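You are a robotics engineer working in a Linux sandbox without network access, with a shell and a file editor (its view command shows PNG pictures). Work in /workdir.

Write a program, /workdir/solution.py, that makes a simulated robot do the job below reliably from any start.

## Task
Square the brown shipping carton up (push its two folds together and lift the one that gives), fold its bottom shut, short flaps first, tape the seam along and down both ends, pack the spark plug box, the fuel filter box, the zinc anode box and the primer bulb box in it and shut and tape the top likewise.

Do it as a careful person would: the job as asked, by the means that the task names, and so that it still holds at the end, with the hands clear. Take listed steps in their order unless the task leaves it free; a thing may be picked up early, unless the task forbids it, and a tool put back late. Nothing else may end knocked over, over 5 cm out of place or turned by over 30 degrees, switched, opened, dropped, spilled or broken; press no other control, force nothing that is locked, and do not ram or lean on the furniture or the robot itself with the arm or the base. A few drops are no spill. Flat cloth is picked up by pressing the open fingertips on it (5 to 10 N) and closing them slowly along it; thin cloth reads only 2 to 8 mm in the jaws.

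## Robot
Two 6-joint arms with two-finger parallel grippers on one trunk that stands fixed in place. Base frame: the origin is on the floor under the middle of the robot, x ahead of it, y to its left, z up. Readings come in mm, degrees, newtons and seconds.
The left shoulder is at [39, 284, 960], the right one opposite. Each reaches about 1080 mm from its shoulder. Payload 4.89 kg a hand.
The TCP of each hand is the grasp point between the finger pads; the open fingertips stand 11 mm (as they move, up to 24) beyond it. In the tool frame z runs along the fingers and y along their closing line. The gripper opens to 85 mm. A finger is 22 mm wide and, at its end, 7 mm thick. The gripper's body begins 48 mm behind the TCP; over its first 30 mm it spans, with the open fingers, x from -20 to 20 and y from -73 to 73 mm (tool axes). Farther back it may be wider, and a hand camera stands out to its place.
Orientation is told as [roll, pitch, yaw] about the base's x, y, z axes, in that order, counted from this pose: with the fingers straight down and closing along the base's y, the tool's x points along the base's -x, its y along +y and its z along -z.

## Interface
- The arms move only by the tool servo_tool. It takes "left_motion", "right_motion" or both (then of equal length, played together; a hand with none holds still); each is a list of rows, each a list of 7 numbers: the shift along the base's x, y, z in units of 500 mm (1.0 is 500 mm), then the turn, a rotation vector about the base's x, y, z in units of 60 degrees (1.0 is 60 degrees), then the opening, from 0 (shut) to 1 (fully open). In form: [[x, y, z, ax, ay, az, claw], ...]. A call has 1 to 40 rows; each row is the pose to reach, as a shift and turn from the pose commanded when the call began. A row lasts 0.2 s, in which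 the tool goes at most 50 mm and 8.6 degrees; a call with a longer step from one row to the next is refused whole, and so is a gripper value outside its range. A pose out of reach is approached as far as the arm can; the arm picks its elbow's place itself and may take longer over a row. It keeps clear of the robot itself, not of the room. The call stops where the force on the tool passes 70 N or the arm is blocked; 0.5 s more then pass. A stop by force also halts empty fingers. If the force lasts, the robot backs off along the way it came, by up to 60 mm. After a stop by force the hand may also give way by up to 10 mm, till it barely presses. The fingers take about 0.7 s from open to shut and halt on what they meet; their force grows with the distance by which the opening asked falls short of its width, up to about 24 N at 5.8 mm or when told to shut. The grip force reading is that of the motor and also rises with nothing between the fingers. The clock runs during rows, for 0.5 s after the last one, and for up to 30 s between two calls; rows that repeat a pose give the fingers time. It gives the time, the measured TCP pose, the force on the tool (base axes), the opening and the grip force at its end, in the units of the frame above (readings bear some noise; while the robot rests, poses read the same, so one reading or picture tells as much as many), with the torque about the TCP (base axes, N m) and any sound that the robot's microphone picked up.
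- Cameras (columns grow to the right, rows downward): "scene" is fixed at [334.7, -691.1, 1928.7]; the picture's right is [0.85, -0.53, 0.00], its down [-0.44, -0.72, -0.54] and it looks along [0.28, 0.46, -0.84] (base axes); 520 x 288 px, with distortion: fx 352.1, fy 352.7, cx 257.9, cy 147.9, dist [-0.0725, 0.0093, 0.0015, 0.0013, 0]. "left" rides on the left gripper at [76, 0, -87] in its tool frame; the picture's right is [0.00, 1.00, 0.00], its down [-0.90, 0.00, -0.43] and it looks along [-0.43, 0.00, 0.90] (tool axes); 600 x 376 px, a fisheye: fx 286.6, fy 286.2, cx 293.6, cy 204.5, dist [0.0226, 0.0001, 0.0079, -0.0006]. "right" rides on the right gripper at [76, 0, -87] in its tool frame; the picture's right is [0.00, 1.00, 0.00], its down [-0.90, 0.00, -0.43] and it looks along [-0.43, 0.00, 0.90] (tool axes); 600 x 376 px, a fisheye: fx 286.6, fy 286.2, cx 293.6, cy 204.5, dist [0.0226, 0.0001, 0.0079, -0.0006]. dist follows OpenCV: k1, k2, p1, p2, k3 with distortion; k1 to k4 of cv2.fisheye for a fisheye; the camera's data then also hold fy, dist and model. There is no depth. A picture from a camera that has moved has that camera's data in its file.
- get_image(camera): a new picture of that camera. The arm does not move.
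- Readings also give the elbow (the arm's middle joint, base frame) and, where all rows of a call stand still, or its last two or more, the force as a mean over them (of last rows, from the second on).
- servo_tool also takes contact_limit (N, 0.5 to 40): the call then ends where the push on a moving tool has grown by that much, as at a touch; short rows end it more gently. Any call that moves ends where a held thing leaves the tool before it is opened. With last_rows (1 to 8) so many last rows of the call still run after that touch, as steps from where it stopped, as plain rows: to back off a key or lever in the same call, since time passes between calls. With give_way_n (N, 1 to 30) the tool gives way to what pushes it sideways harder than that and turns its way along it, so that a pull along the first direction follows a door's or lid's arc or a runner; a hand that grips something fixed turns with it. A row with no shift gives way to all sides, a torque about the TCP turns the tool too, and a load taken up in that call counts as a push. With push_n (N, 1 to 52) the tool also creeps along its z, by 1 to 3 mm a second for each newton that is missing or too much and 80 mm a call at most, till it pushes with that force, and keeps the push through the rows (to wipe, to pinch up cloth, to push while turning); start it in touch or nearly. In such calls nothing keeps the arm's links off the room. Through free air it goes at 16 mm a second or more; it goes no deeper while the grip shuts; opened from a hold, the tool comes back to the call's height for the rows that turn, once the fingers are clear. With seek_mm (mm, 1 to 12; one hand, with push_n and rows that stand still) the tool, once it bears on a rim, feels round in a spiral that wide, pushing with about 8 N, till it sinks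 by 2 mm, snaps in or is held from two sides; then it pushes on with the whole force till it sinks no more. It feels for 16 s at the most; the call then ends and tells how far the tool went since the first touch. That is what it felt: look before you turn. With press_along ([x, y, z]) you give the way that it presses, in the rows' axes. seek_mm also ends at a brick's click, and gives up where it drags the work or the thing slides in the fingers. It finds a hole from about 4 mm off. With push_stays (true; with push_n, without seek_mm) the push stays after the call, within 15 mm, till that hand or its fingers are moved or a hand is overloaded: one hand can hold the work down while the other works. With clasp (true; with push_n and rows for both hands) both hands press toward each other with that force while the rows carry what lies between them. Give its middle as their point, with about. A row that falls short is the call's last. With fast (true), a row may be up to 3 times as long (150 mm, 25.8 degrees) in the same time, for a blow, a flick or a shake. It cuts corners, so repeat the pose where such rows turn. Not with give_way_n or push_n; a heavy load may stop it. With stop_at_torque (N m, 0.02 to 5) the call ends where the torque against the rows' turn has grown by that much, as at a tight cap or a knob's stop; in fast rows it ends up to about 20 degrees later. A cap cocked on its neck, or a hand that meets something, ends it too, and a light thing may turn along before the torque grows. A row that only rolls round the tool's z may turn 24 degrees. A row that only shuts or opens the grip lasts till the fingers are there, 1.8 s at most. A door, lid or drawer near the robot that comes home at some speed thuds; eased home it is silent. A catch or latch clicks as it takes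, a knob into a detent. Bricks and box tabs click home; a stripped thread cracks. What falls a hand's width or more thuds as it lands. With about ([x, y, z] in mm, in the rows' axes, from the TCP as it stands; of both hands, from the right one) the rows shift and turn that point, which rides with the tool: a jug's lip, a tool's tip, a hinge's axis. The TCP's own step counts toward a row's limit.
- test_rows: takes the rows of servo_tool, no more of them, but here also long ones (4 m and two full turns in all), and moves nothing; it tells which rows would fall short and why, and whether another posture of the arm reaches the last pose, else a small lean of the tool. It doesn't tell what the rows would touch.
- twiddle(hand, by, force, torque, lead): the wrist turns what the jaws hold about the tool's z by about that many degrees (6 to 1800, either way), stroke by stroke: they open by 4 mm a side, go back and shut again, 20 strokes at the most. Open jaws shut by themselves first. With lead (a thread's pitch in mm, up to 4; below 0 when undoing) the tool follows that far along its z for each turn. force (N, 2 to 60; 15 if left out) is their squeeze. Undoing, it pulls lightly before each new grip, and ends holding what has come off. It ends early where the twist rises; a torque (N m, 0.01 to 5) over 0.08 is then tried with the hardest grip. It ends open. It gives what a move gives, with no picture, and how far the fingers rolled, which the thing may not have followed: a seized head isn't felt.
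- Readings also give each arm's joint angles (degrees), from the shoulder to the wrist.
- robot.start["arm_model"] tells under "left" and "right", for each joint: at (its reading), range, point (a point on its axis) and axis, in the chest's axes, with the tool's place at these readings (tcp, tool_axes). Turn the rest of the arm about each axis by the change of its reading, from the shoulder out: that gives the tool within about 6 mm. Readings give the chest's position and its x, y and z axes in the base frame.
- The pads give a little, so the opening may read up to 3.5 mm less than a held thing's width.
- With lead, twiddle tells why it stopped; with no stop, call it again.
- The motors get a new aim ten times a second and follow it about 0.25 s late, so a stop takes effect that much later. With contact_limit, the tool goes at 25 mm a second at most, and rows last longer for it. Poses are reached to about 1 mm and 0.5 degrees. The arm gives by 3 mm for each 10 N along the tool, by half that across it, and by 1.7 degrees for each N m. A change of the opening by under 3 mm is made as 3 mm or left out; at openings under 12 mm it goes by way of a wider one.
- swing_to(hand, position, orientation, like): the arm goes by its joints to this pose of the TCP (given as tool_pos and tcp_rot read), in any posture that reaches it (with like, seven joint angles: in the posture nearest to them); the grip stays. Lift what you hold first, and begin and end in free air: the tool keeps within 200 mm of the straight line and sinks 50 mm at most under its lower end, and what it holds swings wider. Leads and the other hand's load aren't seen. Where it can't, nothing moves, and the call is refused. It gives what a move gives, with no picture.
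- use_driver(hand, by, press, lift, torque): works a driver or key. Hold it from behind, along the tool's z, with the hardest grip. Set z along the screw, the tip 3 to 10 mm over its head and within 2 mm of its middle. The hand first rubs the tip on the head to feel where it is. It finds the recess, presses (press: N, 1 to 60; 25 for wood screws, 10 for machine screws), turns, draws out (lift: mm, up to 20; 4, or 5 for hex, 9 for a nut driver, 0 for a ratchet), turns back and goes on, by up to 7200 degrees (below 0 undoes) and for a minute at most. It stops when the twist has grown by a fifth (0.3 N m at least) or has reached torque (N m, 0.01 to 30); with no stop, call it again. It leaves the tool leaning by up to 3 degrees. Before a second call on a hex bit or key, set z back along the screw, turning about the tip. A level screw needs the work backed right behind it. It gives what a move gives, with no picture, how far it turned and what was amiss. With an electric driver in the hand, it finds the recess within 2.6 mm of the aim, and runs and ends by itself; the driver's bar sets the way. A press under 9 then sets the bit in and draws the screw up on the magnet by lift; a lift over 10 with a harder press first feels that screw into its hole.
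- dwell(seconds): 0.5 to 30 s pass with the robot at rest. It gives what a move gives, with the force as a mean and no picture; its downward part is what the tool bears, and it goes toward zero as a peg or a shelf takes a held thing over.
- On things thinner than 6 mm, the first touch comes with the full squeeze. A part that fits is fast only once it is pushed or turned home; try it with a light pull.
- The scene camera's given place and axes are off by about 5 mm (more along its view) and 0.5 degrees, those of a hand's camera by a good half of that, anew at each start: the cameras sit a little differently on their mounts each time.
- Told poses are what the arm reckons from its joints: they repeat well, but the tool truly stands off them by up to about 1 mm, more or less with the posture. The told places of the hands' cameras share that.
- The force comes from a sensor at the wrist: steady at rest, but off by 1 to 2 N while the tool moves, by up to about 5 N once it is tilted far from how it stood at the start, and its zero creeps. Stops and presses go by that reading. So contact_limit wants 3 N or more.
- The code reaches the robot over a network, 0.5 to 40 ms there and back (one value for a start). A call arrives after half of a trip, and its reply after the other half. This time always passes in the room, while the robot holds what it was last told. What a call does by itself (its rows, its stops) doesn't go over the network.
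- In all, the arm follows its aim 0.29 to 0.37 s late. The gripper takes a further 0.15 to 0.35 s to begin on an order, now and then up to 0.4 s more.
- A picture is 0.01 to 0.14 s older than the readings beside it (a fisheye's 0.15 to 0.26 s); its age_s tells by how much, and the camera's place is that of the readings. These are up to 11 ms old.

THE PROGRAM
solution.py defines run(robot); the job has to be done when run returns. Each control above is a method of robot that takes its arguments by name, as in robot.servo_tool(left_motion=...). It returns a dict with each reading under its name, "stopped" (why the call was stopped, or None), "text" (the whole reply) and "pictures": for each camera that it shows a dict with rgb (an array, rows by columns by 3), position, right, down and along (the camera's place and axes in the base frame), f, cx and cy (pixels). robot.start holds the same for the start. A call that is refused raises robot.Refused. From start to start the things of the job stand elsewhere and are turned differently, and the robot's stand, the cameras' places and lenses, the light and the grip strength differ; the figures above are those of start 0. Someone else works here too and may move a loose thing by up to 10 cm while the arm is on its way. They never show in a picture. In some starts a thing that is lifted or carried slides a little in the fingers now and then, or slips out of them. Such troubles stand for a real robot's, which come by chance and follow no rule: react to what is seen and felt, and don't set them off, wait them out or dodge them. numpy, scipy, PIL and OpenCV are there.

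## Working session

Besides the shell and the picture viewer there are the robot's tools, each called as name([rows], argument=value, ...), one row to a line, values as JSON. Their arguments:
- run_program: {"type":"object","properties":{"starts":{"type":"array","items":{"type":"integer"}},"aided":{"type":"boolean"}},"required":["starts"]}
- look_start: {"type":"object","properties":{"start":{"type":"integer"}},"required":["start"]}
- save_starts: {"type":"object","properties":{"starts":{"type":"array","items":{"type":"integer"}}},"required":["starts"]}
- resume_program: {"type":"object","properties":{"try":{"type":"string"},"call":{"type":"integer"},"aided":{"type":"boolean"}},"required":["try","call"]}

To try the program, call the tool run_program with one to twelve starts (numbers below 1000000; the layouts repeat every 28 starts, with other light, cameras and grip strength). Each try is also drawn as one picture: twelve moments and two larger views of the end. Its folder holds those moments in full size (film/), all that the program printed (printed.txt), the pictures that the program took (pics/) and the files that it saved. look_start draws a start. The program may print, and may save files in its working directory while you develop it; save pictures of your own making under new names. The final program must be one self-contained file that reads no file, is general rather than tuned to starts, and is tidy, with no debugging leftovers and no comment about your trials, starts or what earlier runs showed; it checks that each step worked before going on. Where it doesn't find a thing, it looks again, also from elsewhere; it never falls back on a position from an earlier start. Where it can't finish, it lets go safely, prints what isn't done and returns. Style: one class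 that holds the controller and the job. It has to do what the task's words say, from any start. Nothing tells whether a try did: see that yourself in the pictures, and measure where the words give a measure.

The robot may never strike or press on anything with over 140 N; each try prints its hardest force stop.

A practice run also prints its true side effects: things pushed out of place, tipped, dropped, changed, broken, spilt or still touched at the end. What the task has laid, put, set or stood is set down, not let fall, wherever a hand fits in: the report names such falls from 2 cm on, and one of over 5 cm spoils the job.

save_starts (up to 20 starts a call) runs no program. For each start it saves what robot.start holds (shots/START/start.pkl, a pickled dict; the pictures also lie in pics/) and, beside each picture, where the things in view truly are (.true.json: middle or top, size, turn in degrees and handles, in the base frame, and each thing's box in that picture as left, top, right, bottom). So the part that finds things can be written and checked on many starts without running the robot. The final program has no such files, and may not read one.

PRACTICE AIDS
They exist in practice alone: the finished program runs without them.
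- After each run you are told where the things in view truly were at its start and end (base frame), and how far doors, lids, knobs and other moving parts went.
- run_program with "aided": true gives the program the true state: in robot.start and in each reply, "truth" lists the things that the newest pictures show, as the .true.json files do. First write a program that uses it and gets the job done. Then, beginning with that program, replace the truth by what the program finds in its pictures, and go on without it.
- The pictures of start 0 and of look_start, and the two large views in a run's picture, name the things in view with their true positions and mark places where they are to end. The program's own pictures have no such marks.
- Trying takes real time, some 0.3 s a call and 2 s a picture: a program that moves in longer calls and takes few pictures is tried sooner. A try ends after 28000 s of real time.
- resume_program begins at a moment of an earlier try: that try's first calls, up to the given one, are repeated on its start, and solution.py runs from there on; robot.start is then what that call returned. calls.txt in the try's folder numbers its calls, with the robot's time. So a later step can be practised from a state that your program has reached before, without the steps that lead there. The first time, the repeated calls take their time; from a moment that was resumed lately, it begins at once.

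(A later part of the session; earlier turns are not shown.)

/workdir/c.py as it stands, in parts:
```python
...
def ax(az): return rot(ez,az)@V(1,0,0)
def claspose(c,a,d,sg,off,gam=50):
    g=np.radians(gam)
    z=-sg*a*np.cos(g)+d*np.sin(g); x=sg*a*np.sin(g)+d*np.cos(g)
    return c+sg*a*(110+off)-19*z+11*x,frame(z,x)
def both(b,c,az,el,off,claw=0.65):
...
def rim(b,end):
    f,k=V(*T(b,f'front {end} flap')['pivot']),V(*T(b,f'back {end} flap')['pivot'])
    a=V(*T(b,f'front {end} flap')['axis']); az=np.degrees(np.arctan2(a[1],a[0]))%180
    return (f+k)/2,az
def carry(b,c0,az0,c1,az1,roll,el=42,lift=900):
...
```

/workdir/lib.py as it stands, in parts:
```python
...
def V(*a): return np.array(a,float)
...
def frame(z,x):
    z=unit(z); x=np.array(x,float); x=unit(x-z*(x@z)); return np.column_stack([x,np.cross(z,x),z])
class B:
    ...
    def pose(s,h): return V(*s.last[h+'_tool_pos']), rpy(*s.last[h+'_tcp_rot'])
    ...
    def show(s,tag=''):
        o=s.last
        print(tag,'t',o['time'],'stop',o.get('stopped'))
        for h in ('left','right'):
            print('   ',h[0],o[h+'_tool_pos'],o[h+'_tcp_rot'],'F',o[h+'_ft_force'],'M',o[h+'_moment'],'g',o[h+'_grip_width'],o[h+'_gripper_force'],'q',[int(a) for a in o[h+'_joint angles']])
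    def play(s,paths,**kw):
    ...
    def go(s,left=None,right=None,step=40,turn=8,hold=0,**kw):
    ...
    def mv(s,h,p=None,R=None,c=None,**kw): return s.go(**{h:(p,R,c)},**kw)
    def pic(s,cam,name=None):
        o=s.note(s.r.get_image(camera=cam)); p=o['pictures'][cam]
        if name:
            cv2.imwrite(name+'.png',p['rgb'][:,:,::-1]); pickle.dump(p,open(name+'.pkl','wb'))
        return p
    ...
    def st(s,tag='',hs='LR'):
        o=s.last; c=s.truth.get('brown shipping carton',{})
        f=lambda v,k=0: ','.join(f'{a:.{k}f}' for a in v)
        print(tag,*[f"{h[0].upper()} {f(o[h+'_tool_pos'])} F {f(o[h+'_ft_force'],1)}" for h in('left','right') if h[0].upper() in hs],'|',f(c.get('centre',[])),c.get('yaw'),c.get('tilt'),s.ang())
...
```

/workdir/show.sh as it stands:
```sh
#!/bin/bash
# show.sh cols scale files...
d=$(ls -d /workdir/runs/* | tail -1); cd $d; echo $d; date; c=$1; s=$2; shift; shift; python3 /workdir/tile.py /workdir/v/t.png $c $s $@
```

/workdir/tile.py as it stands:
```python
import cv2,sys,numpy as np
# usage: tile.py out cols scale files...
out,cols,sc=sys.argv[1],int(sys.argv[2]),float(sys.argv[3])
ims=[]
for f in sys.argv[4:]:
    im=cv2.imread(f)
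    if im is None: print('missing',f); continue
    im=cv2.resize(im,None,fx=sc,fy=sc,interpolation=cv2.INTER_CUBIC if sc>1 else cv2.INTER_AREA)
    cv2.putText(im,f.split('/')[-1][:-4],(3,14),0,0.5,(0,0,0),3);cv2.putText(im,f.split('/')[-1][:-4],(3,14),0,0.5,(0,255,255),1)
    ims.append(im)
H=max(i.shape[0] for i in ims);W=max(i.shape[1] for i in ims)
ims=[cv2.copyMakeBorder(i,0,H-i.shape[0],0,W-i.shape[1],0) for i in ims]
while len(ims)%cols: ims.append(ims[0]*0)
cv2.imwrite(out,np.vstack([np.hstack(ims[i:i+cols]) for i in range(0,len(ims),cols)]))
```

```bash
cd /workdir && cat runs/019_start20/printed.txt | head -22 | cut -c1-220; ./show.sh 2 1.5 c0.png c1.png c2.png c3.png
```

```text
 t 58.6 stop None
    l [745.0, 85.8, 761.4] [-50.0, 0.0, 0.2] F [1.1, -1.2, 0.3] M [0.11, 0.17, -0.17] g 0.0 21.9 q [1, 52, 0, 87, 142, 40, 2]
    r [745.0, -171.4, 936.0] [24.8, 0.0, 0.1] F [-0.7, -0.7, -0.9] M [0.18, -0.08, -0.04] g 0.0 22.4 q [1, 32, 0, 81, 114, 65, 1]
start L 745,106,912 F 0.5,-1.3,0.8 R 745,-191,1036 F -0.7,-0.7,-0.8 | 775,-51,742 -92.0 0 W 78 B(l,r,f,b) -0,-0,0,0 T 0,0,1,0
[774.5 -66.5 817. ] 87.70938995736148
clasp L 775,67,825 F 2.0,20.4,-0.3 R 765,-200,826 F -1.5,-19.1,-1.7 | 776,-66,742 -92.0 0 W 89 B(l,r,f,b) -0,-0,0,0 T 0,0,1,0
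over L 767,54,879 F -1.0,16.6,2.0 R 766,-214,879 F 1.7,-21.8,-1.7 | 683,-80,872 -90.0 90 W 90 B(l,r,f,b) -0,-0,0,0 T 0,0,1,0
down L 766,54,873 F -1.1,-0.7,1.8 R 766,-215,874 F 1.8,-4.4,-1.3 | 682,-80,867 -90.0 90 W 90 B(l,r,f,b) -0,-0,0,0 T 0,0,1,0
set at [760.  -80.  867.2]
free L 765,90,1004 F -1.0,-2.9,2.1 R 765,-250,1003 F 1.2,-1.8,-1.4 | 682,-80,866 -90.0 90 W 89 B(l,r,f,b) -0,-0,0,0 T 0,0,1,0
(array([758.5, -80.5, 917. ]), np.float64(90.0))
clasp L 754,53,871 F 1.7,21.4,-1.1 R 753,-214,872 F -1.4,-21.5,-2.8 | 683,-80,867 -90.0 90 W 90 B(l,r,f,b) -0,-0,0,0 T 0,0,1,0
over L 670,-80,890 F -19.7,24.8,-3.1 R 856,-271,893 F 21.2,-23.2,-2.0 | 711,-223,887 -45.0 90 W 88 B(l,r,f,b) -0,-0,0,0 T 0,0,1,0
down L 668,-80,872 F -0.9,5.4,-1.2 R 857,-271,875 F 2.1,-3.3,-2.5 | 711,-223,868 -45.0 90 W 87 B(l,r,f,b) -0,-0,0,0 T 0,0,1,0
set at [ 770. -170.  867.]
SHORT left [ 645.4  -53.3 1002. ] [671.6 -79.2 871.6]
SHORT right [ 886.7 -294.6 1002. ] [ 859.2 -270.9  874.8]
free L 672,-79,872 F -5.8,8.9,-1.6 R 859,-271,875 F 6.4,-7.7,-2.2 | 714,-223,868 -45.0 90 W 88 B(l,r,f,b) -0,-0,0,0 T 0,0,1,0
(array([ 769.5, -170. ,  918. ]), np.float64(135.0))
 t 90.9 stop None
    l [671.6, -79.2, 871.6] [55.1, -25.2, -77.2] F [-5.8, 8.9, -1.6] M [0.0, -0.02, -0.5] g 55.3 1.1 q [37, 50, 0, 93, 197, 118, -40]
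    r [859.2, -270.9, 874.8] [-55.0, -24.1, 163.3] F [6.4, -7.7, -2.2] M [0.33, -0.15, 0.04] g 54.9 0.8 q [-13, 53, 0, 62, 96, 33, -175]
/workdir/runs/019_start20
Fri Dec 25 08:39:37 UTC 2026
```

View /workdir/v/t.png

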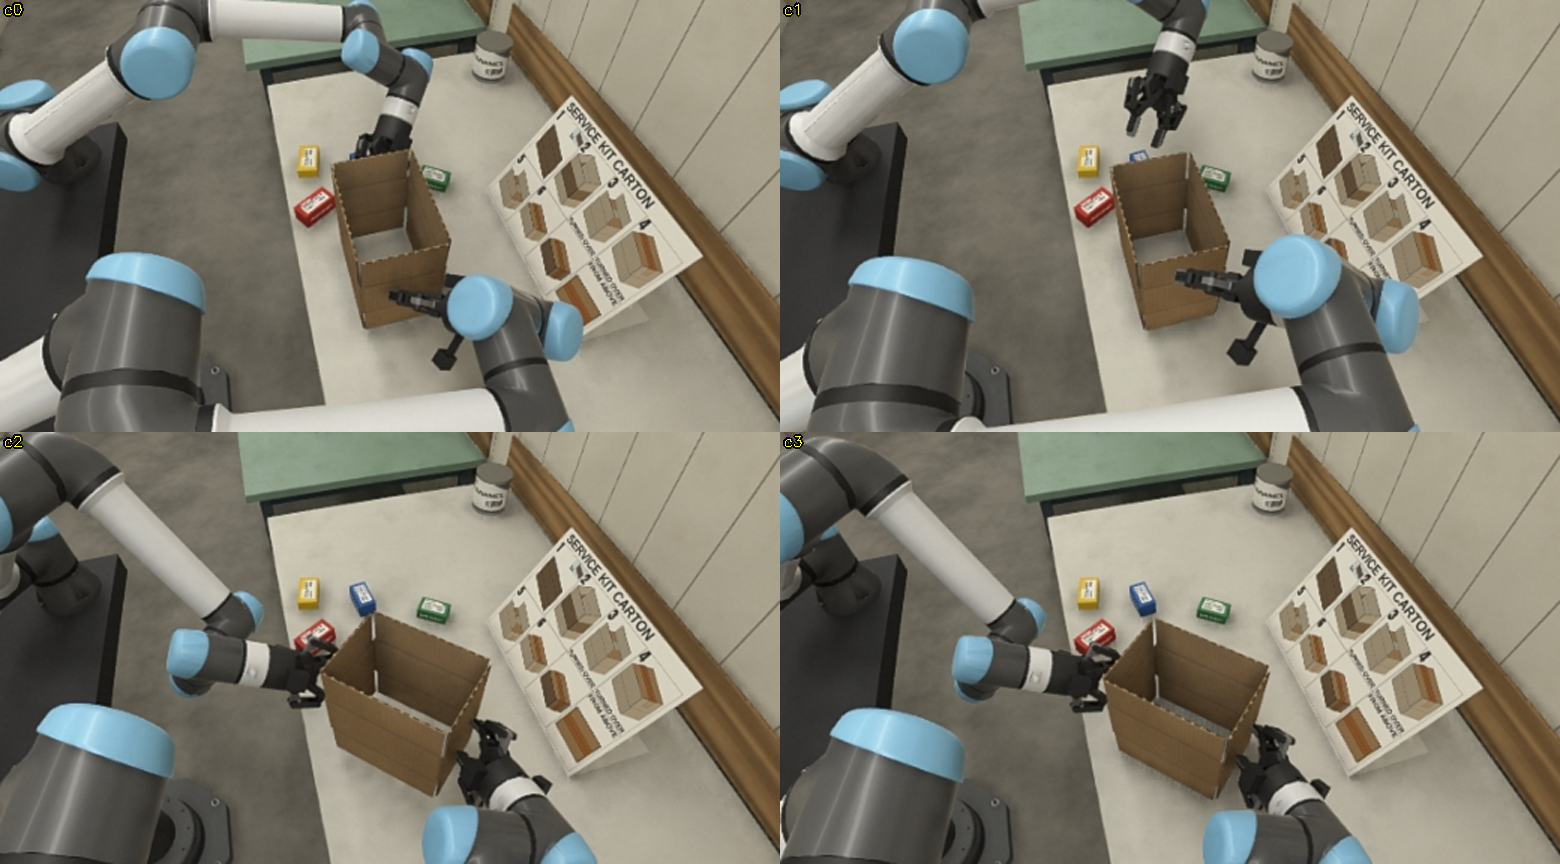

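```bash
cd /workdir
cat runs/019_start20/calls.txt | cut -c1-100 | tail -22
sed -i 's/return c+sg\*a\*(110+off)/return c+sg*a*(112.5+off)/' c.py
cat >> c.py <<'EOF'
def reach(c): return 11+(np.sqrt(57**2-(c*42.5-4.5)**2)-42.5)*0.86
def tip(p,R,c): return (p-R[:,2]*reach(c),R,c)
def fold(b,c,az,zr):
    a=ax(az); s=ax(az+90); P=lambda u,v,z: V(c[0],c[1],zr+z)+a*u+s*v
    Rr=frame(-ez,s); le=np.radians(35); Rl=frame(-ez*np.cos(le)-a*np.sin(le),a)
    xl=Rl[:,0]
    def L(u,v,z,cl=0): return tip(P(u,v,z)-xl*0,Rl,cl)
    def R(u,v,z,cl): return tip(P(u,v,z),Rr,cl)
    def arc(t,r,pad):
        t=np.radians(t); return r*np.sin(t)-pad*np.cos(t), r*np.cos(t)+pad*np.sin(t)
    b.go(left=L(135,0,110),right=R(-125+42.5,28,110,1))
    b.go(left=L(135,0,45),right=R(-125+42.5,28,45,1))
    Ls=[];Rs=[]
    for t in list(range(-5,91,6))+[92]:
        d,h=arc(t,42,3.5+9-2.5*max(t,0)/90); Ls.append(L(110-d,0,h-4))
        d,h=arc(min(t,86),46,3.5); Rs.append(R(-110+d+42.5,28,h-3.5,1))
    b.play({'left':Ls,'right':Rs}); b.pic('scene','f0'); b.st('shorts')
    b.go(right=R(0,28,4,1),step=8); b.go(right=R(0,28,-3,1),step=4,hold=2); b.st('both')
    b.go(left=L(90,0,110)); b.go(left=L(75,-100,110)); b.pic('scene','f1'); b.st('one hand')
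    b.go(left=L(75,-100,55))
    Ls=[]
    for t in list(range(-5,88,6)):
        d,h=arc(t,50-15*max(t,0)/90,3.5+8); Ls.append(L(75,-75+d,h-1))
    b.play({'left':Ls}); b.st('long1')
    b.mv('left',*L(75,-42,0),contact_limit=4,step=3); b.st('touch'); p,Q=b.pose('left'); b.mv('left',p-ez*3); zt=(p+Q[:,2]*reach(0))[2]-zr; print('zt',zt)
    b.pic('scene','f2'); b.st('held')
    b.go(right=R(0,28,100,1)); b.go(right=R(-40,100,100,0)); b.pic('scene','f3');b.st('right off'); b.go(right=R(-40,100,55,0))
    Rs=[]
    for t in list(range(-5,88,6)):
        d,h=arc(t,50,3.5); Rs.append(R(-40,75-d+11,h,0))
    b.play({'right':Rs}); b.st('long2')
    b.mv('right',*R(-40,36,-5,0),contact_limit=4,step=3); p,Q=b.pose('right'); b.mv('right',p-ez*2); b.st('held2')
    b.go(left=L(75,-42,zt+3)); b.go(left=L(30,-10,zt+3),step=10); b.go(left=L(30,0,zt+4,0.6),hold=3); b.st('spread')
    b.go(left=L(30,0,zt-5,0.6),step=3,hold=2); b.st('press')
    b.go(right=R(-40,36,120,0)); b.pic('scene','f4'); b.st('alone')
    return zt
EOF
cat > e1.py <<'EOF'
def run(robot):
    b=B(robot); b.pic('scene')
    c,az=rim(b,'bottom'); c[2]=865.5
    carry(b,c,az,V(760,-170,865.5),135,0,lift=885,el=62)
    c,az=rim(b,'bottom'); print(c,az)
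    fold(b,c,az,c[2]); b.show()
EOF
cat lib.py c.py e1.py > solution.py
```

```text
34 55.0 s servo_tool
35 56.7 s servo_tool
36 58.5 s servo_tool
37 58.6 s get_image
38 60.2 s servo_tool
39 60.2 s get_image
40 64.3 s servo_tool
41 65.7 s servo_tool
42 68.2 s servo_tool
43 73.0 s servo_tool
44 73.1 s get_image
45 74.3 s servo_tool
46 77.5 s servo_tool
47 77.6 s get_image
48 80.7 s servo_tool
49 82.2 s servo_tool
50 84.6 s servo_tool
51 88.1 s servo_tool
52 88.1 s get_image
53 90.0 s servo_tool
54 90.9 s servo_tool
55 90.9 s get_image
```

resume_program(try="runs/019_start20", call=47, aided=true)

```text
start 20: the program ran to its end; ended at 130 s after 36 calls; force stops 0; side effects: none; picture: runs/020_start20/film.png
truly, at the start (base frame, mm): brown shipping carton middle [775.0, -45.0, 742.0], turned -90.0 degrees; spark plug box middle [653.0, 298.0, 754.0], turned 78.0 degrees; brown shipping carton inside top [730.0, -45.0, 818.0], turned -90.0 degrees; fuel filter box middle [782.0, 233.0, 760.0], turned -82.0 degrees; zinc anode box middle [946.0, 152.0, 755.0], turned -36.0 degrees; primer bulb box middle [643.0, 135.0, 761.0], turned 31.0 degrees; brown shipping carton back bottom flap middle [686.0, -195.0, 751.0], turned to 0.0 degrees (shut 90.0, open 0.0); brown shipping carton back wall middle [775.0, -195.0, 751.0], turned to 178.0 degrees (shut 90.0, open 0.0); brown shipping carton front bottom flap middle [686.0, -45.0, 742.0], turned to 0.0 degrees (shut 90.0, open 0.0); brown shipping carton left bottom flap middle [690.0, -10.0, 748.0], turned to 0.0 degrees (shut 90.0, open 0.0); brown shipping carton back top flap middle [864.0, -195.0, 751.0], turned to 0.0 degrees (shut 90.0, open 0.0); brown shipping carton left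 wall middle [775.0, -10.0, 748.0], turned to 2.0 degrees (shut 90.0, open 0.0); red tape gun middle [794.0, -456.0, 769.0], turned 10.0 degrees; brown shipping carton front top flap middle [864.0, -45.0, 742.0], turned to 0.0 degrees (shut 90.0, open 0.0); brown shipping carton left top flap middle [860.0, -10.0, 748.0], turned to 0.0 degrees (shut 90.0, open 0.0)
truly, at the end (base frame, mm): brown shipping carton middle [783.0, -333.0, 866.0], turned 0.0 degrees; brown shipping carton inside top [783.0, -257.0, 911.0], turned 0.0 degrees; fuel filter box middle [782.0, 233.0, 760.0], turned -82.0 degrees; primer bulb box middle [643.0, 135.0, 761.0], turned 31.0 degrees; brown shipping carton back bottom flap middle [783.0, -183.0, 955.0], turned to 4.5 degrees (shut 90.0, open 0.0); brown shipping carton back wall middle [783.0, -180.0, 866.0], turned to 90.4 degrees (shut 90.0, open 0.0); brown shipping carton left bottom flap middle [701.0, -257.0, 937.0], turned to 51.2 degrees (shut 90.0, open 0.0); brown shipping carton left wall middle [672.0, -257.0, 866.0], turned to 89.6 degrees (shut 90.0, open 0.0); brown shipping carton front bottom flap middle [783.0, -334.0, 955.0], turned to -0.6 degrees (shut 90.0, open 0.0); brown shipping carton right bottom flap middle [863.0, -256.0, 933.0], turned to 58.6 degrees (shut 90.0, open 0.0); brown shipping carton back top flap middle [783.0, -179.0, 778.0], turned to -1.1 degrees (shut 90.0, open 0.0); brown shipping carton left top flap middle [672.0, -257.0, 782.0], turned to 0.0 degrees (shut 90.0, open 0.0); brown shipping carton right wall middle [895.0, -256.0, 866.0], turned to 89.6 degrees (shut 90.0, open 0.0); brown shipping carton front top flap middle [783.0, -332.0, 778.0], turned to 1.4 degrees (shut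 90.0, open 0.0); brown shipping carton right top flap middle [895.0, -256.0, 782.0], turned to 0.0 degrees (shut 90.0, open 0.0); red tape gun middle [794.0, -456.0, 769.0], turned 10.0 degrees
truly, parts that move: brown shipping carton back bottom flap turns from 90 (shut) to 0 (open) degrees: 0 at the start, -12.7 to 26.7 on the way, 4.5 at the end; brown shipping carton back wall turns from 90 (shut) to 0 (open) degrees: 178 at the start, 89.8 to 178 on the way, 90.4 at the end; brown shipping carton front bottom flap turns from 90 (shut) to 0 (open) degrees: 0 at the start, -11.6 to 2.3 on the way, -0.6 at the end; brown shipping carton left bottom flap turns from 90 (shut) to 0 (open) degrees: 0 at the start, 0 to 88.7 on the way, 51.2 at the end; brown shipping carton back top flap turns from 90 (shut) to 0 (open) degrees: 0 at the start, -3.8 to 0.4 on the way, -1.1 at the end; brown shipping carton left wall turns from 90 (shut) to 0 (open) degrees: 2 at the start, 2 to 90.2 on the way, 89.6 at the end; brown shipping carton front top flap turns from 90 (shut) to 0 (open) degrees: 0 at the start, 0 to 9.1 on the way, 1.4 at the end; brown shipping carton left top flap turns from 90 (shut) to 0 (open) degrees: 0 at the start, 0 to 0 on the way, 0 at the end
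clasp L 756,54,872 F 1.2,14.1,-1.5 R 755,-215,872 F -0.5,-15.1,-3.0 | 682,-81,867 -90.0 90 W 90 B(l,r,f,b) -0,-0,0,0 T 0,0,1,0
over L 663,-78,880 F -8.8,12.6,-1.1 R 852,-268,882 F 10.7,-11.7,-1.6 | 705,-225,874 -45.0 90 W 90 B(l,r,f,b) -0,-0,0,0 T 0,0,1,0
down L 663,-78,872 F 0.2,3.7,-1.5 R 853,-269,873 F 2.1,-3.1,-0.9 | 707,-226,867 -45.0 90 W 90 B(l,r,f,b) -0,-0,0,0 T 0,0,1,0
set at [ 760.  -170.   864.9]
free L 636,-50,1002 F 1.6,2.3,-1.8 R 879,-295,1001 F 0.1,-1.6,-1.5 | 706,-225,866 -45.0 90 W 90 B(l,r,f,b) -0,-0,0,0 T 0,0,1,0
[ 760.  -170.5  917. ] 135.40634623330902
shorts L 701,-112,955 F -3.7,10.8,22.0 R 757,-208,942 F 4.2,-8.0,17.5 | 697,-216,866 -49.0 90 W 82 B(l,r,f,b) 65,66,-12,-13 T 0,0,2,0
both L 702,-114,942 F 2.1,0.6,0.7 R 739,-190,927 F -0.4,-0.3,5.5 | 698,-219,866 -49.0 90 W 87 B(l,r,f,b) 88,88,-2,-2 T 0,0,2,-0
one hand L 768,-37,1047 F 1.6,0.6,-0.8 R 740,-190,927 F 0.1,-0.6,5.2 | 698,-219,866 -49.0 90 W 87 B(l,r,f,b) 89,89,-2,-2 T 0,0,2,0
long1 L 727,-78,956 F 6.2,5.1,10.4 R 739,-190,927 F -1.9,-2.9,5.2 | 689,-250,866 -40.0 90 W 87 B(l,r,f,b) 88,88,-1,27 T 0,0,7,-4
touch L 727,-79,956 F 2.4,3.4,1.3 R 738,-190,928 F -0.9,-1.2,1.9 | 689,-251,866 -40.0 90 W 87 B(l,r,f,b) 88,88,-1,26 T 0,0,7,-1
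zt 20.017298945182688
held L 726,-80,956 F 3.2,3.7,7.0 R 738,-190,928 F -1.0,-0.8,2.4 | 689,-252,866 -39.0 90 W 87 B(l,r,f,b) 87,88,-1,26 T 0,0,6,-1
right off L 725,-80,956 F 3.0,2.5,6.9 R 717,-270,1043 F -0.5,0.3,-0.1 | 689,-252,866 -39.0 90 W 87 B(l,r,f,b) 79,88,-1,26 T 0,0,7,-2
long2 L 725,-81,959 F 1.8,2.6,11.7 R 761,-225,950 F -0.5,0.1,0.5 | 687,-262,866 -39.0 90 W 89 B(l,r,f,b) 79,84,-1,19 T 0,0,8,-3
held2 L 724,-81,957 F 1.4,1.1,9.5 R 761,-224,939 F 0.9,0.0,1.1 | 688,-259,866 -39.0 90 W 89 B(l,r,f,b) 79,90,-1,22 T 0,0,5,-1
spread L 730,-140,956 F 5.0,6.5,0.5 R 760,-226,941 F -4.4,-5.3,3.9 | 780,-329,867 -1.0 90 W 89 B(l,r,f,b) 51,61,-1,4 T 0,0,1,-1
press L 729,-140,949 F 2.0,7.3,3.9 R 760,-226,940 F -3.3,-5.9,3.5 | 781,-329,866 -1.0 90 W 89 B(l,r,f,b) 51,60,-1,4 T 0,0,1,-1
alone L 729,-142,946 F 1.2,0.9,-1.0 R 762,-224,1062 F -0.2,0.4,-0.7 | 783,-333,866 0.0 90 W 90 B(l,r,f,b) 51,59,-1,4 T 0,0,1,-1
 t 130.3 stop None
    l [729.0, -142.5, 946.5] [0.2, -34.5, -44.8] F [1.2, 0.9, -1.0] M [-0.16, 0.11, -0.12] g 51.1 0.0 q [28, 43, 0, 73, 150, 81, -13]
    r [761.8, -224.0, 1061.7] [0.0, 0.0, 45.6] F [-0.2, 0.4, -0.7] M [-0.05, -0.04, 0.02] g 0.0 21.7 q [5, 31, 0, 60, 92, 90, -40]
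```

```bash
cd /workdir && d=$(ls -d runs/* | tail -1); cat $d/printed.txt | cut -c1-200; ./show.sh 3 1.2 f0.png f1.png f2.png f3.png f4.png
```

```text
clasp L 756,54,872 F 1.2,14.1,-1.5 R 755,-215,872 F -0.5,-15.1,-3.0 | 682,-81,867 -90.0 90 W 90 B(l,r,f,b) -0,-0,0,0 T 0,0,1,0
over L 663,-78,880 F -8.8,12.6,-1.1 R 852,-268,882 F 10.7,-11.7,-1.6 | 705,-225,874 -45.0 90 W 90 B(l,r,f,b) -0,-0,0,0 T 0,0,1,0
down L 663,-78,872 F 0.2,3.7,-1.5 R 853,-269,873 F 2.1,-3.1,-0.9 | 707,-226,867 -45.0 90 W 90 B(l,r,f,b) -0,-0,0,0 T 0,0,1,0
set at [ 760.  -170.   864.9]
free L 636,-50,1002 F 1.6,2.3,-1.8 R 879,-295,1001 F 0.1,-1.6,-1.5 | 706,-225,866 -45.0 90 W 90 B(l,r,f,b) -0,-0,0,0 T 0,0,1,0
[ 760.  -170.5  917. ] 135.40634623330902
shorts L 701,-112,955 F -3.7,10.8,22.0 R 757,-208,942 F 4.2,-8.0,17.5 | 697,-216,866 -49.0 90 W 82 B(l,r,f,b) 65,66,-12,-13 T 0,0,2,0
both L 702,-114,942 F 2.1,0.6,0.7 R 739,-190,927 F -0.4,-0.3,5.5 | 698,-219,866 -49.0 90 W 87 B(l,r,f,b) 88,88,-2,-2 T 0,0,2,-0
one hand L 768,-37,1047 F 1.6,0.6,-0.8 R 740,-190,927 F 0.1,-0.6,5.2 | 698,-219,866 -49.0 90 W 87 B(l,r,f,b) 89,89,-2,-2 T 0,0,2,0
long1 L 727,-78,956 F 6.2,5.1,10.4 R 739,-190,927 F -1.9,-2.9,5.2 | 689,-250,866 -40.0 90 W 87 B(l,r,f,b) 88,88,-1,27 T 0,0,7,-4
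touch L 727,-79,956 F 2.4,3.4,1.3 R 738,-190,928 F -0.9,-1.2,1.9 | 689,-251,866 -40.0 90 W 87 B(l,r,f,b) 88,88,-1,26 T 0,0,7,-1
zt 20.017298945182688
held L 726,-80,956 F 3.2,3.7,7.0 R 738,-190,928 F -1.0,-0.8,2.4 | 689,-252,866 -39.0 90 W 87 B(l,r,f,b) 87,88,-1,26 T 0,0,6,-1
right off L 725,-80,956 F 3.0,2.5,6.9 R 717,-270,1043 F -0.5,0.3,-0.1 | 689,-252,866 -39.0 90 W 87 B(l,r,f,b) 79,88,-1,26 T 0,0,7,-2
long2 L 725,-81,959 F 1.8,2.6,11.7 R 761,-225,950 F -0.5,0.1,0.5 | 687,-262,866 -39.0 90 W 89 B(l,r,f,b) 79,84,-1,19 T 0,0,8,-3
held2 L 724,-81,957 F 1.4,1.1,9.5 R 761,-224,939 F 0.9,0.0,1.1 | 688,-259,866 -39.0 90 W 89 B(l,r,f,b) 79,90,-1,22 T 0,0,5,-1
spread L 730,-140,956 F 5.0,6.5,0.5 R 760,-226,941 F -4.4,-5.3,3.9 | 780,-329,867 -1.0 90 W 89 B(l,r,f,b) 51,61,-1,4 T 0,0,1,-1
press L 729,-140,949 F 2.0,7.3,3.9 R 760,-226,940 F -3.3,-5.9,3.5 | 781,-329,866 -1.0 90 W 89 B(l,r,f,b) 51,60,-1,4 T 0,0,1,-1
alone L 729,-142,946 F 1.2,0.9,-1.0 R 762,-224,1062 F -0.2,0.4,-0.7 | 783,-333,866 0.0 90 W 90 B(l,r,f,b) 51,59,-1,4 T 0,0,1,-1
 t 130.3 stop None
    l [729.0, -142.5, 946.5] [0.2, -34.5, -44.8] F [1.2, 0.9, -1.0] M [-0.16, 0.11, -0.12] g 51.1 0.0 q [28, 43, 0, 73, 150, 81, -13]
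    r [761.8, -224.0, 1061.7] [0.0, 0.0, 45.6] F [-0.2, 0.4, -0.7] M [-0.05, -0.04, 0.02] g 0.0 21.7 q [5, 31, 0, 60, 92, 90, -40]
/workdir/runs/020_start20
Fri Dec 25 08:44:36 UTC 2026
```

View /workdir/v/t.png

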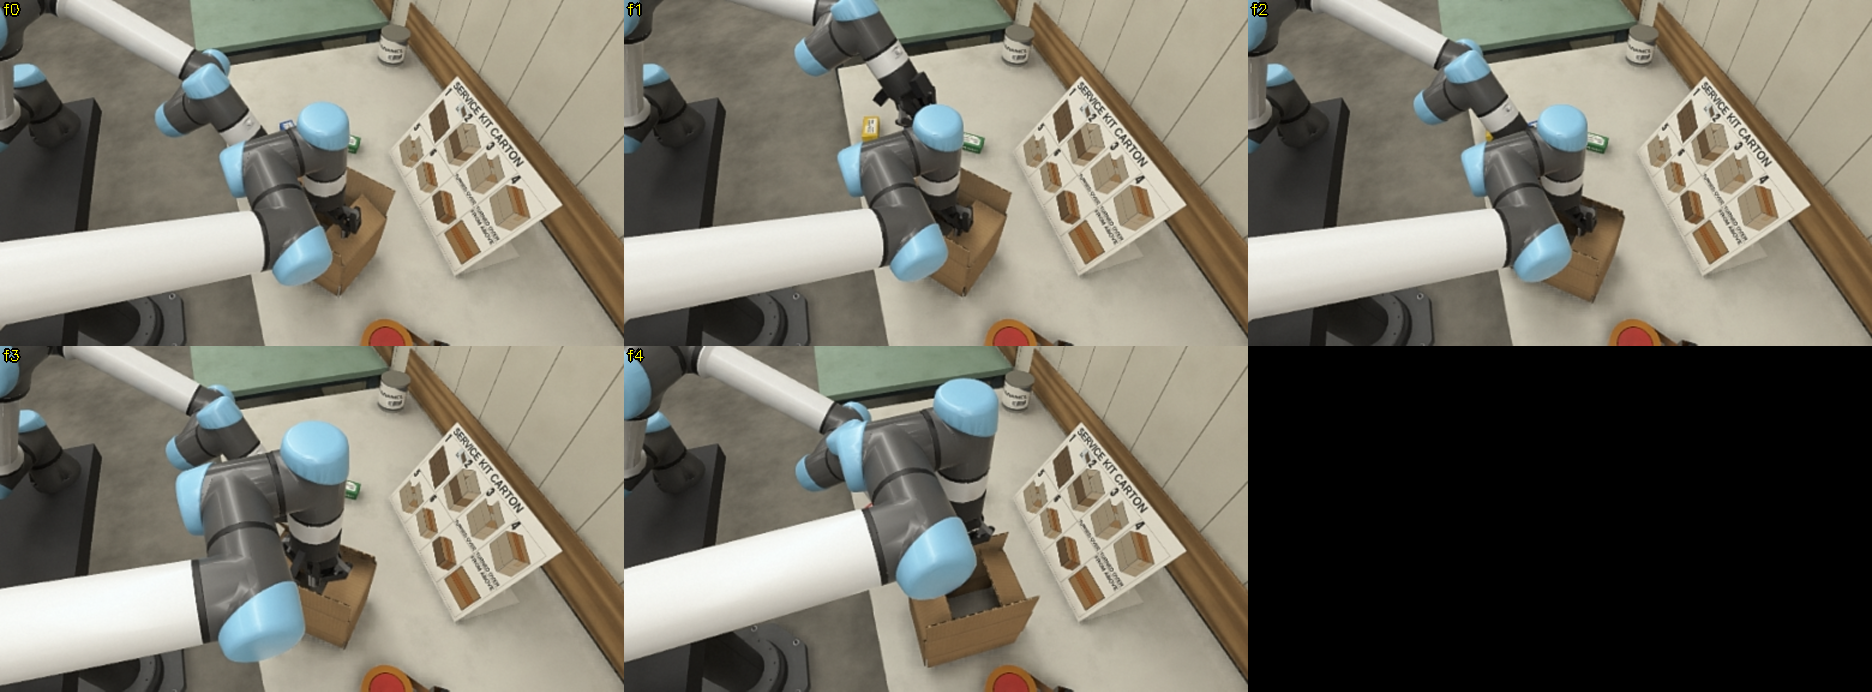

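```bash
cd /workdir && grep -n "W 1[0-9][0-9]" runs/014_start20/printed.txt | cut -c1-170 | tail -5; sed -n 46,60p runs/020_start20/calls.txt; python3 - <<'EOF'
s=open('c.py').read()
s=s[:s.index('def fold(')]
s+='''def fold(b,c,az,zr):
    a=ax(az); s=ax(az+90); P=lambda u,v,z: V(c[0],c[1],zr+z)+a*u+s*v
    Rr=frame(-ez,s); le=np.radians(35); Rl=frame(-ez*np.cos(le)-a*np.sin(le),a)
    def L(u,v,z,cl=0): return tip(P(u,v,z),Rl,cl)
    def R(u,v,z,cl): return tip(P(u,v,z),Rr,cl)
    def arc(t,r,pad):
        t=np.radians(t); return r*np.sin(t)-pad*np.cos(t), r*np.cos(t)+pad*np.sin(t)
    b.go(left=L(135,0,110,.5),right=R(-125+42.5,0,110,1))
    b.go(left=L(135,0,45,.5),right=R(-125+42.5,0,45,1))
    for ts in (range(-5,40,6),range(40,70,6),range(70,95,6)):
        Ls=[];Rs=[]
        for t in ts:
            d,h=arc(t,44,3.5+7); Ls.append(L(110-d,0,h-3.5,.5))
            d,h=arc(min(t,88),46,3.5); Rs.append(R(-110+d+42.5,0,h-3.5,1))
        b.play({'left':Ls,'right':Rs}); b.st('shorts')
    b.pic('scene','f0')
    b.go(right=R(0,0,3,1),step=8); b.st('slid'); b.go(right=R(0,0,-8,1),step=4,hold=2); b.st('both')
    b.go(left=L(90,0,110,.5)); b.go(left=L(75,-100,110)); b.pic('scene','f1'); b.st('one hand')
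    b.go(left=L(75,-100,60))
    def Lp(t): d,h=arc(t,58-12*max(t,0)/90,3.5+7); return L(75,-75+d,h)
    def Rp(t): d,h=arc(t,55,3.5); return R(-20,75-d+11,h,0)
    b.play({'left':[Lp(t) for t in range(-5,21,5)]}); b.st('long1')
    b.play({'left':[Lp(t) for t in range(25,46,5)]}); b.st('long1')
    b.go(right=R(0,5,110,1)); b.go(right=R(-20,100,110,0)); b.pic('scene','f3');b.st('right off'); b.go(right=R(-20,100,55,0))
    b.play({'right':[Rp(t) for t in range(-5,46,5)]}); b.st('long2')
    b.play({'right':[Rp(t) for t in range(50,86,5)],'left':[Lp(t) for t in range(50,86,5)]}); b.st('long12')
    b.mv('right',*R(-20,31,-5,0),contact_limit=4,step=3); p,Q=b.pose('right'); b.mv('right',p-ez*4); b.st('held2'); z0=p[2]-23-zr; print('top',z0)
    zt=z0+6.3
    b.go(left=L(75,-29,zt+3)); b.go(left=L(40,-10,zt+3),step=10); b.go(left=L(40,0,zt+4,0.6),hold=3); b.st('spread')
    b.go(left=L(40,0,zt-5,0.6),step=3,hold=2); b.st('press')
    b.go(right=R(-20,31,120,0)); b.pic('scene','f4'); b.st('alone')
    return zt
'''
open('c.py','w').write(s)
EOF
cat > e1.py <<'EOF'
def run(robot):
    b=B(robot); b.pic('scene')
    c,az=rim(b,'bottom'); print(c,az)
    fold(b,c,az,c[2]); b.show()
EOF
cat lib.py c.py e1.py > solution.py
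```

```text
13:110 L 745,87,762 F 0.2,5.3,-0.9 R 746,-124,898 F -0.2,-8.1,-0.5 | 775,-76,756 -90.0 1 W 124 B(l,r,f,b) 0,-,0,0 T 0,-,0,0
14:118 L 746,88,762 F 1.0,6.6,-0.8 R 745,-106,889 F -0.6,-8.7,-0.9 | 769,-85,755 -91.0 6 W 135 B(l,r,f,b) -0,-,0,0 T 0,-,1,0
15:110 L 745,86,761 F 0.9,-0.5,-0.7 R 745,-121,899 F -0.9,-0.8,1.8 | 774,-76,745 -91.0 2 W 121 B(l,r,f,b) -0,-,0,0 T 0,0,1,0
16:100 L 745,86,761 F 1.1,-1.3,0.4 R 745,-146,904 F -0.5,-0.7,-0.7 | 774,-77,742 -91.0 0 W 112 B(l,r,f,b) -0,-,0,0 T 0,0,1,0
17:90 L 745,86,761 F 0.9,-1.1,0.4 R 745,-171,906 F -0.2,-0.8,-0.9 | 774,-77,742 -91.0 0 W 103 B(l,r,f,b) -0,-,0,0 T 0,0,1,0
46 77.5 s servo_tool
47 77.6 s get_image
48 77.6 s get_image
49 80.1 s servo_tool
50 81.5 s servo_tool
51 84.0 s servo_tool
52 86.8 s servo_tool
53 86.8 s get_image
54 88.3 s servo_tool
55 91.5 s servo_tool
56 91.5 s get_image
57 95.0 s servo_tool
58 96.0 s servo_tool
59 100.1 s servo_tool
60 100.1 s get_image
```

resume_program(try="runs/020_start20", call=56, aided=true)

```text
start 20: the program ran to its end; ended at 132 s after 29 calls; force stops 1, the hardest at 70 N; side effects: kit carton back bottom is still touched; picture: runs/021_start20/film.png
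truly, at the start (base frame, mm): brown shipping carton middle [775.0, -45.0, 742.0], turned -90.0 degrees; spark plug box middle [653.0, 298.0, 754.0], turned 78.0 degrees; brown shipping carton inside top [730.0, -45.0, 818.0], turned -90.0 degrees; fuel filter box middle [782.0, 233.0, 760.0], turned -82.0 degrees; zinc anode box middle [946.0, 152.0, 755.0], turned -36.0 degrees; primer bulb box middle [643.0, 135.0, 761.0], turned 31.0 degrees; brown shipping carton back bottom flap middle [686.0, -195.0, 751.0], turned to 0.0 degrees (shut 90.0, open 0.0); brown shipping carton back wall middle [775.0, -195.0, 751.0], turned to 178.0 degrees (shut 90.0, open 0.0); brown shipping carton front bottom flap middle [686.0, -45.0, 742.0], turned to 0.0 degrees (shut 90.0, open 0.0); brown shipping carton left bottom flap middle [690.0, -10.0, 748.0], turned to 0.0 degrees (shut 90.0, open 0.0); brown shipping carton back top flap middle [864.0, -195.0, 751.0], turned to 0.0 degrees (shut 90.0, open 0.0); brown shipping carton left wall middle [775.0, -10.0, 748.0], turned to 2.0 degrees (shut 90.0, open 0.0); red tape gun middle [794.0, -456.0, 769.0], turned 10.0 degrees; brown shipping carton front top flap middle [864.0, -45.0, 742.0], turned to 0.0 degrees (shut 90.0, open 0.0); brown shipping carton left top flap middle [860.0, -10.0, 748.0], turned to 0.0 degrees (shut 90.0, open 0.0)
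truly, at the end (base frame, mm): brown shipping carton middle [711.0, -356.0, 876.0], turned -18.0 degrees; brown shipping carton inside top [734.0, -275.0, 903.0], turned -18.0 degrees; fuel filter box middle [782.0, 233.0, 760.0], turned -82.0 degrees; zinc anode box middle [946.0, 152.0, 755.0], turned -36.0 degrees; primer bulb box middle [643.0, 135.0, 761.0], turned 31.0 degrees; brown shipping carton back bottom flap middle [770.0, -196.0, 931.0], turned to -3.2 degrees (shut 90.0, open 0.0); brown shipping carton left bottom flap middle [662.0, -249.0, 919.0], turned to 54.1 degrees (shut 90.0, open 0.0); brown shipping carton back wall middle [773.0, -219.0, 845.0], turned to 95.3 degrees (shut 90.0, open 0.0); brown shipping carton right bottom flap middle [817.0, -294.0, 937.0], turned to 54.1 degrees (shut 90.0, open 0.0); brown shipping carton front bottom flap middle [706.0, -337.0, 963.0], turned to -3.2 degrees (shut 90.0, open 0.0); brown shipping carton left wall middle [637.0, -253.0, 848.0], turned to 84.7 degrees (shut 90.0, open 0.0); brown shipping carton back top flap middle [788.0, -202.0, 775.0], turned to -67.9 degrees (shut 90.0, open 0.0); brown shipping carton left top flap middle [610.0, -256.0, 779.0], turned to -58.9 degrees (shut 90.0, open 0.0); brown shipping carton right wall middle [848.0, -322.0, 874.0], turned to 84.7 degrees (shut 90.0, open 0.0); brown shipping carton front top flap middle [715.0, -376.0, 789.0], turned to 2.7 degrees (shut 90.0, open 0.0); brown shipping carton right top flap middle [850.0, -341.0, 791.0], turned to 3.0 degrees (shut 90.0, open 0.0)
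truly, parts that move: brown shipping carton back bottom flap turns from 90 (shut) to 0 (open) degrees: 0 at the start, -4.1 to 11.9 on the way, -3.2 at the end; brown shipping carton back wall turns from 90 (shut) to 0 (open) degrees: 178 at the start, 89.8 to 178 on the way, 95.3 at the end; brown shipping carton front bottom flap turns from 90 (shut) to 0 (open) degrees: 0 at the start, -4 to 0.8 on the way, -3.2 at the end; brown shipping carton left bottom flap turns from 90 (shut) to 0 (open) degrees: 0 at the start, 0 to 93 on the way, 54.1 at the end; brown shipping carton back top flap turns from 90 (shut) to 0 (open) degrees: 0 at the start, -67.9 to 0.9 on the way, -67.9 at the end; brown shipping carton left wall turns from 90 (shut) to 0 (open) degrees: 2 at the start, 2 to 90.2 on the way, 84.7 at the end; brown shipping carton front top flap turns from 90 (shut) to 0 (open) degrees: 0 at the start, 0 to 4.2 on the way, 2.7 at the end; brown shipping carton left top flap turns from 90 (shut) to 0 (open) degrees: 0 at the start, -58.9 to 0 on the way, -58.9 at the end
,1,1
both L 704,-116,939 F 1.7,0.9,-0.7 R 760,-170,923 F 0.0,-0.1,5.4 | 704,-224,866 -44.0 90 W 89 B(l,r,f,b) 92,92,0,0 T 0,0,1,1
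one hand L 767,-37,1047 F 1.7,0.5,-0.8 R 760,-170,922 F -0.2,-0.7,4.4 | 704,-224,866 -44.0 90 W 89 B(l,r,f,b) 93,93,0,0 T 0,0,1,1
long1 L 743,-61,994 F 4.0,4.5,0.9 R 760,-171,922 F -1.7,-2.1,4.7 | 702,-232,866 -41.0 90 W 87 B(l,r,f,b) 93,93,0,10 T 0,0,1,0
long1 L 730,-75,984 F 4.2,5.2,3.3 R 760,-171,922 F -1.4,-1.9,5.2 | 700,-248,866 -36.0 90 W 87 B(l,r,f,b) 93,93,0,12 T 0,0,4,-2
right off L 729,-76,982 F 2.0,1.3,2.4 R 704,-255,1050 F -0.3,0.1,-0.5 | 702,-260,866 -33.0 90 W 88 B(l,r,f,b) 54,57,0,2 T 0,0,2,-2
   NOTE ['stops so far: 1, the hardest at 70 N']
STOPPED stopped in row 2 (right hand): the force on the tool passed its limit at 70 N (the readings are from after the stop); the commanded pose is now the me
   NOTE ['stops so far: 1, the hardest at 70 N']
STOPPED stopped in row 9 (right hand): the held thing left the tool; the commanded pose is now the measured one
long2 L 728,-77,983 F 1.9,0.0,1.1 R 733,-226,988 F -0.1,-0.4,0.1 | 703,-260,867 -31.0 90 W 87 B(l,r,f,b) 54,54,1,1 T 0,0,0,0
   NOTE ['stops so far: 1, the hardest at 70 N']
long12 L 717,-87,978 F 2.6,1.5,41.2 R 753,-208,949 F -0.5,0.2,0.2 | 683,-281,868 -33.0 92 W 89 B(l,r,f,b) 54,54,1,-4 T 0,0,1,-21
   NOTE ['stops so far: 1, the hardest at 70 N']
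   NOTE ['stops so far: 1, the hardest at 70 N']
held2 L 718,-87,978 F 3.2,1.5,41.2 R 753,-207,932 F -0.7,0.1,0.7 | 683,-281,868 -33.0 92 W 89 B(l,r,f,b) 54,54,1,-4 T 0,0,1,-21
top -4.600000000000023
   NOTE ['stops so far: 1, the hardest at 70 N']
   NOTE ['stops so far: 1, the hardest at 70 N']
   NOTE ['stops so far: 1, the hardest at 70 N']
spread L 726,-128,953 F 8.0,17.7,18.6 R 752,-210,929 F -8.3,-10.7,-3.2 | 699,-347,874 -22.0 99 W 84 B(l,r,f,b) 54,54,-4,-4 T -47,4,3,-55
   NOTE ['stops so far: 1, the hardest at 70 N']
press L 724,-130,944 F 2.6,12.6,16.9 R 753,-209,930 F -3.4,-5.4,-1.9 | 712,-353,876 -18.0 101 W 85 B(l,r,f,b) 54,54,-4,-4 T -56,5,3,-65
   NOTE ['stops so far: 1, the hardest at 70 N']
alone L 723,-133,941 F 1.7,6.1,12.3 R 753,-206,1061 F -0.5,0.0,0.1 | 711,-356,876 -18.0 102 W 85 B(l,r,f,b) 54,54,-3,-3 T -59,3,3,-68
 t 132.2 stop None
    l [723.3, -132.9, 941.0] [-1.4, -34.9, -44.5] F [1.7, 6.1, 12.3] M [-0.41, 0.84, -0.36] g 50.8 0.5 q [27, 42, 0, 76, 152, 79, -13]
    r [753.0, -206.3, 1060.8] [-0.2, 0.0, 45.6] F [-0.5, 0.0, 0.1] M [0.0, -0.08, 0.01] g 0.0 22.3 q [6, 31, 0, 61, 93, 90, -39]
```

```bash
cd /workdir && d=$(ls -d runs/* | tail -1); cat $d/printed.txt | cut -c1-200 | head -9; cat $d/calls.txt | tail -30 | head -16; ./show.sh 3 1.2 f0.png f1.png f3.png
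```

```text
[ 760.  -170.5  917. ] 135.40634623330902
shorts L 685,-97,973 F -2.5,4.2,-0.2 R 791,-202,964 F 4.4,-3.0,0.9 | 704,-224,867 -45.0 90 W 89 B(l,r,f,b) 33,32,0,0 T 0,0,-,1
shorts L 697,-109,962 F -1.6,3.5,1.3 R 780,-190,951 F 1.3,-1.3,4.8 | 704,-224,866 -44.0 90 W 89 B(l,r,f,b) 54,55,0,0 T 0,0,-,1
shorts L 704,-116,942 F -0.4,2.8,3.8 R 776,-185,933 F 0.2,0.0,4.7 | 704,-224,866 -44.0 90 W 89 B(l,r,f,b) 86,80,0,0 T 0,0,1,1
slid L 704,-116,942 F 0.1,2.1,3.4 R 760,-170,932 F 1.7,-0.9,2.5 | 704,-224,866 -44.0 90 W 89 B(l,r,f,b) 87,84,0,0 T 0,0,1,1
both L 704,-116,939 F 1.7,0.9,-0.7 R 760,-170,923 F 0.0,-0.1,5.4 | 704,-224,866 -44.0 90 W 89 B(l,r,f,b) 92,92,0,0 T 0,0,1,1
one hand L 767,-37,1047 F 1.7,0.5,-0.8 R 760,-170,922 F -0.2,-0.7,4.4 | 704,-224,866 -44.0 90 W 89 B(l,r,f,b) 93,93,0,0 T 0,0,1,1
long1 L 743,-61,994 F 4.0,4.5,0.9 R 760,-171,922 F -1.7,-2.1,4.7 | 702,-232,866 -41.0 90 W 87 B(l,r,f,b) 93,93,0,10 T 0,0,1,0
long1 L 730,-75,984 F 4.2,5.2,3.3 R 760,-171,922 F -1.4,-1.9,5.2 | 700,-248,866 -36.0 90 W 87 B(l,r,f,b) 93,93,0,12 T 0,0,4,-2
56 91.5 s get_image
57 91.6 s get_image
58 95.0 s servo_tool
59 96.1 s servo_tool
60 98.3 s servo_tool
61 100.0 s servo_tool
62 101.6 s servo_tool
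63 101.6 s get_image
64 102.9 s servo_tool
65 104.6 s servo_tool
66 105.8 s servo_tool
67 107.7 s servo_tool
68 107.7 s get_image
69 108.8 s servo_tool
70 110.6 s servo_tool
71 112.3 s servo_tool
/workdir/runs/021_start20
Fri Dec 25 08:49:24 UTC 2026
```

View /workdir/v/t.png

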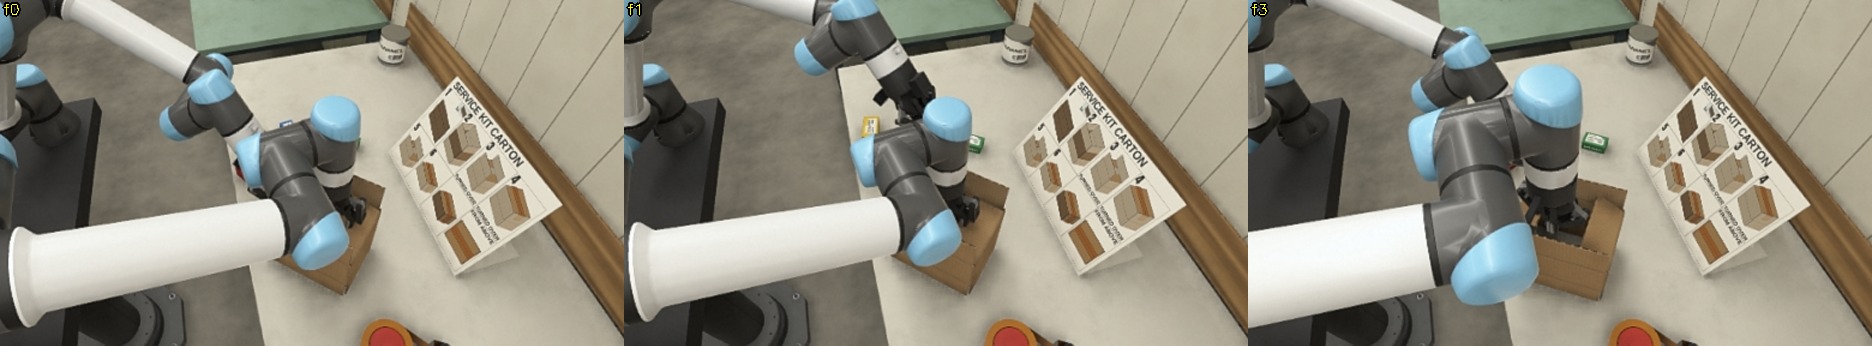

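```bash
cd /workdir
python3 - <<'EOF'
s=open('c.py').read()
i=s.index("    b.go(left=L(90,0,110,.5))")
head=s[:i]
head=head.replace("def fold(b,c,az,zr):","def fold(b,c,az,zr,skip=0):").replace("    b.go(left=L(135,0,110,.5),right=R(-125+42.5,0,110,1))","    if not skip: shorts(b,L,R,arc)\n    longs(b,L,R,arc,P,a,s,zr)\ndef shorts(b,L,R,arc):\n    b.go(left=L(135,0,110,.5),right=R(-125+42.5,0,110,1))")
head+='''def longs(b,L,R,arc,P,a,s,zr):
    def pin(t,back=0,cl=0,dz=0):
        t=np.radians(t); r=ez*np.cos(t)+s*np.sin(t); n=s*np.cos(t)-ez*np.sin(t); le=np.radians(48)
        Q=frame(-r*np.cos(le)-a*np.sin(le),a)
        return (P(90,-75,dz)+r*58-n*1.7-Q[:,2]*back,Q,cl)
    b.go(left=L(90,0,110,.5)); b.go(left=pin(0,75,.5)); b.go(left=pin(0,0,.5),step=20); b.mv('left',c=0,hold=2); b.st('pinched'); print(b.last['left_grip_width'])
    b.play({'left':[pin(0,dz=-2),pin(0,dz=-3)]+[pin(t,dz=-3) for t in range(4,21,4)]}); b.st('pf20')
    b.play({'left':[pin(t,dz=-3) for t in range(25,46,5)]}); b.st('pf45'); b.pic('scene','f1')
    b.go(right=R(0,5,75,1)); b.st('right up')
    b.play({'left':[pin(t,dz=-2) for t in range(50,61,5)]}); b.st('pf60')
    def Rp(t): d,h=arc(t,48,3.5); return R(-20,-75+d-11,h,1)
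    b.go(right=(Rp(60)[0]+ez*45,)); b.go(right=Rp(60),step=15); b.st('on flap')
    b.go(left=pin(60,0,.3),hold=1); b.go(left=pin(60,70,.3)); b.st('released')
    b.play({'right':[Rp(t) for t in range(65,86,5)]}); b.st('r85')
    b.mv('right',*Rp(100),contact_limit=5,step=3); p,Q=b.pose('right'); z0=p[2]-11-zr; b.mv('right',p-ez*6); b.st('held1'); print('top',z0); b.pic('scene','f2')
    o=.58; half=o*42.5
    def Lp(t): d,h=arc(t,48,3.5); return L(60,75-d-half,h+6.3,o)
    b.go(left=L(110,60,120,o)); b.go(left=(Lp(-10)[0]+ez*60,)); b.go(left=Lp(-10))
    b.play({'left':[Lp(t) for t in range(-5,31,5)]}); b.st('l30')
    b.play({'left':[Lp(t) for t in range(35,86,5)]}); b.st('l85')
    b.mv('left',*L(60,2,-5,o),contact_limit=5,step=3); p,Q=b.pose('left'); b.mv('left',p-ez*4); b.st('held2')
    b.go(right=R(-20,-38,120,1)); b.pic('scene','f4'); b.st('alone')
'''
open('c.py','w').write(head)
EOF
cat > e1.py <<'EOF'
def run(robot):
    b=B(robot); b.pic('scene')
    c,az=V(760,-170.5,917),135.4
    fold(b,c,az,c[2],1); b.show(); print(rim(b,'bottom'))
EOF
cat lib.py c.py e1.py > solution.py
```

```text
(no output)
```

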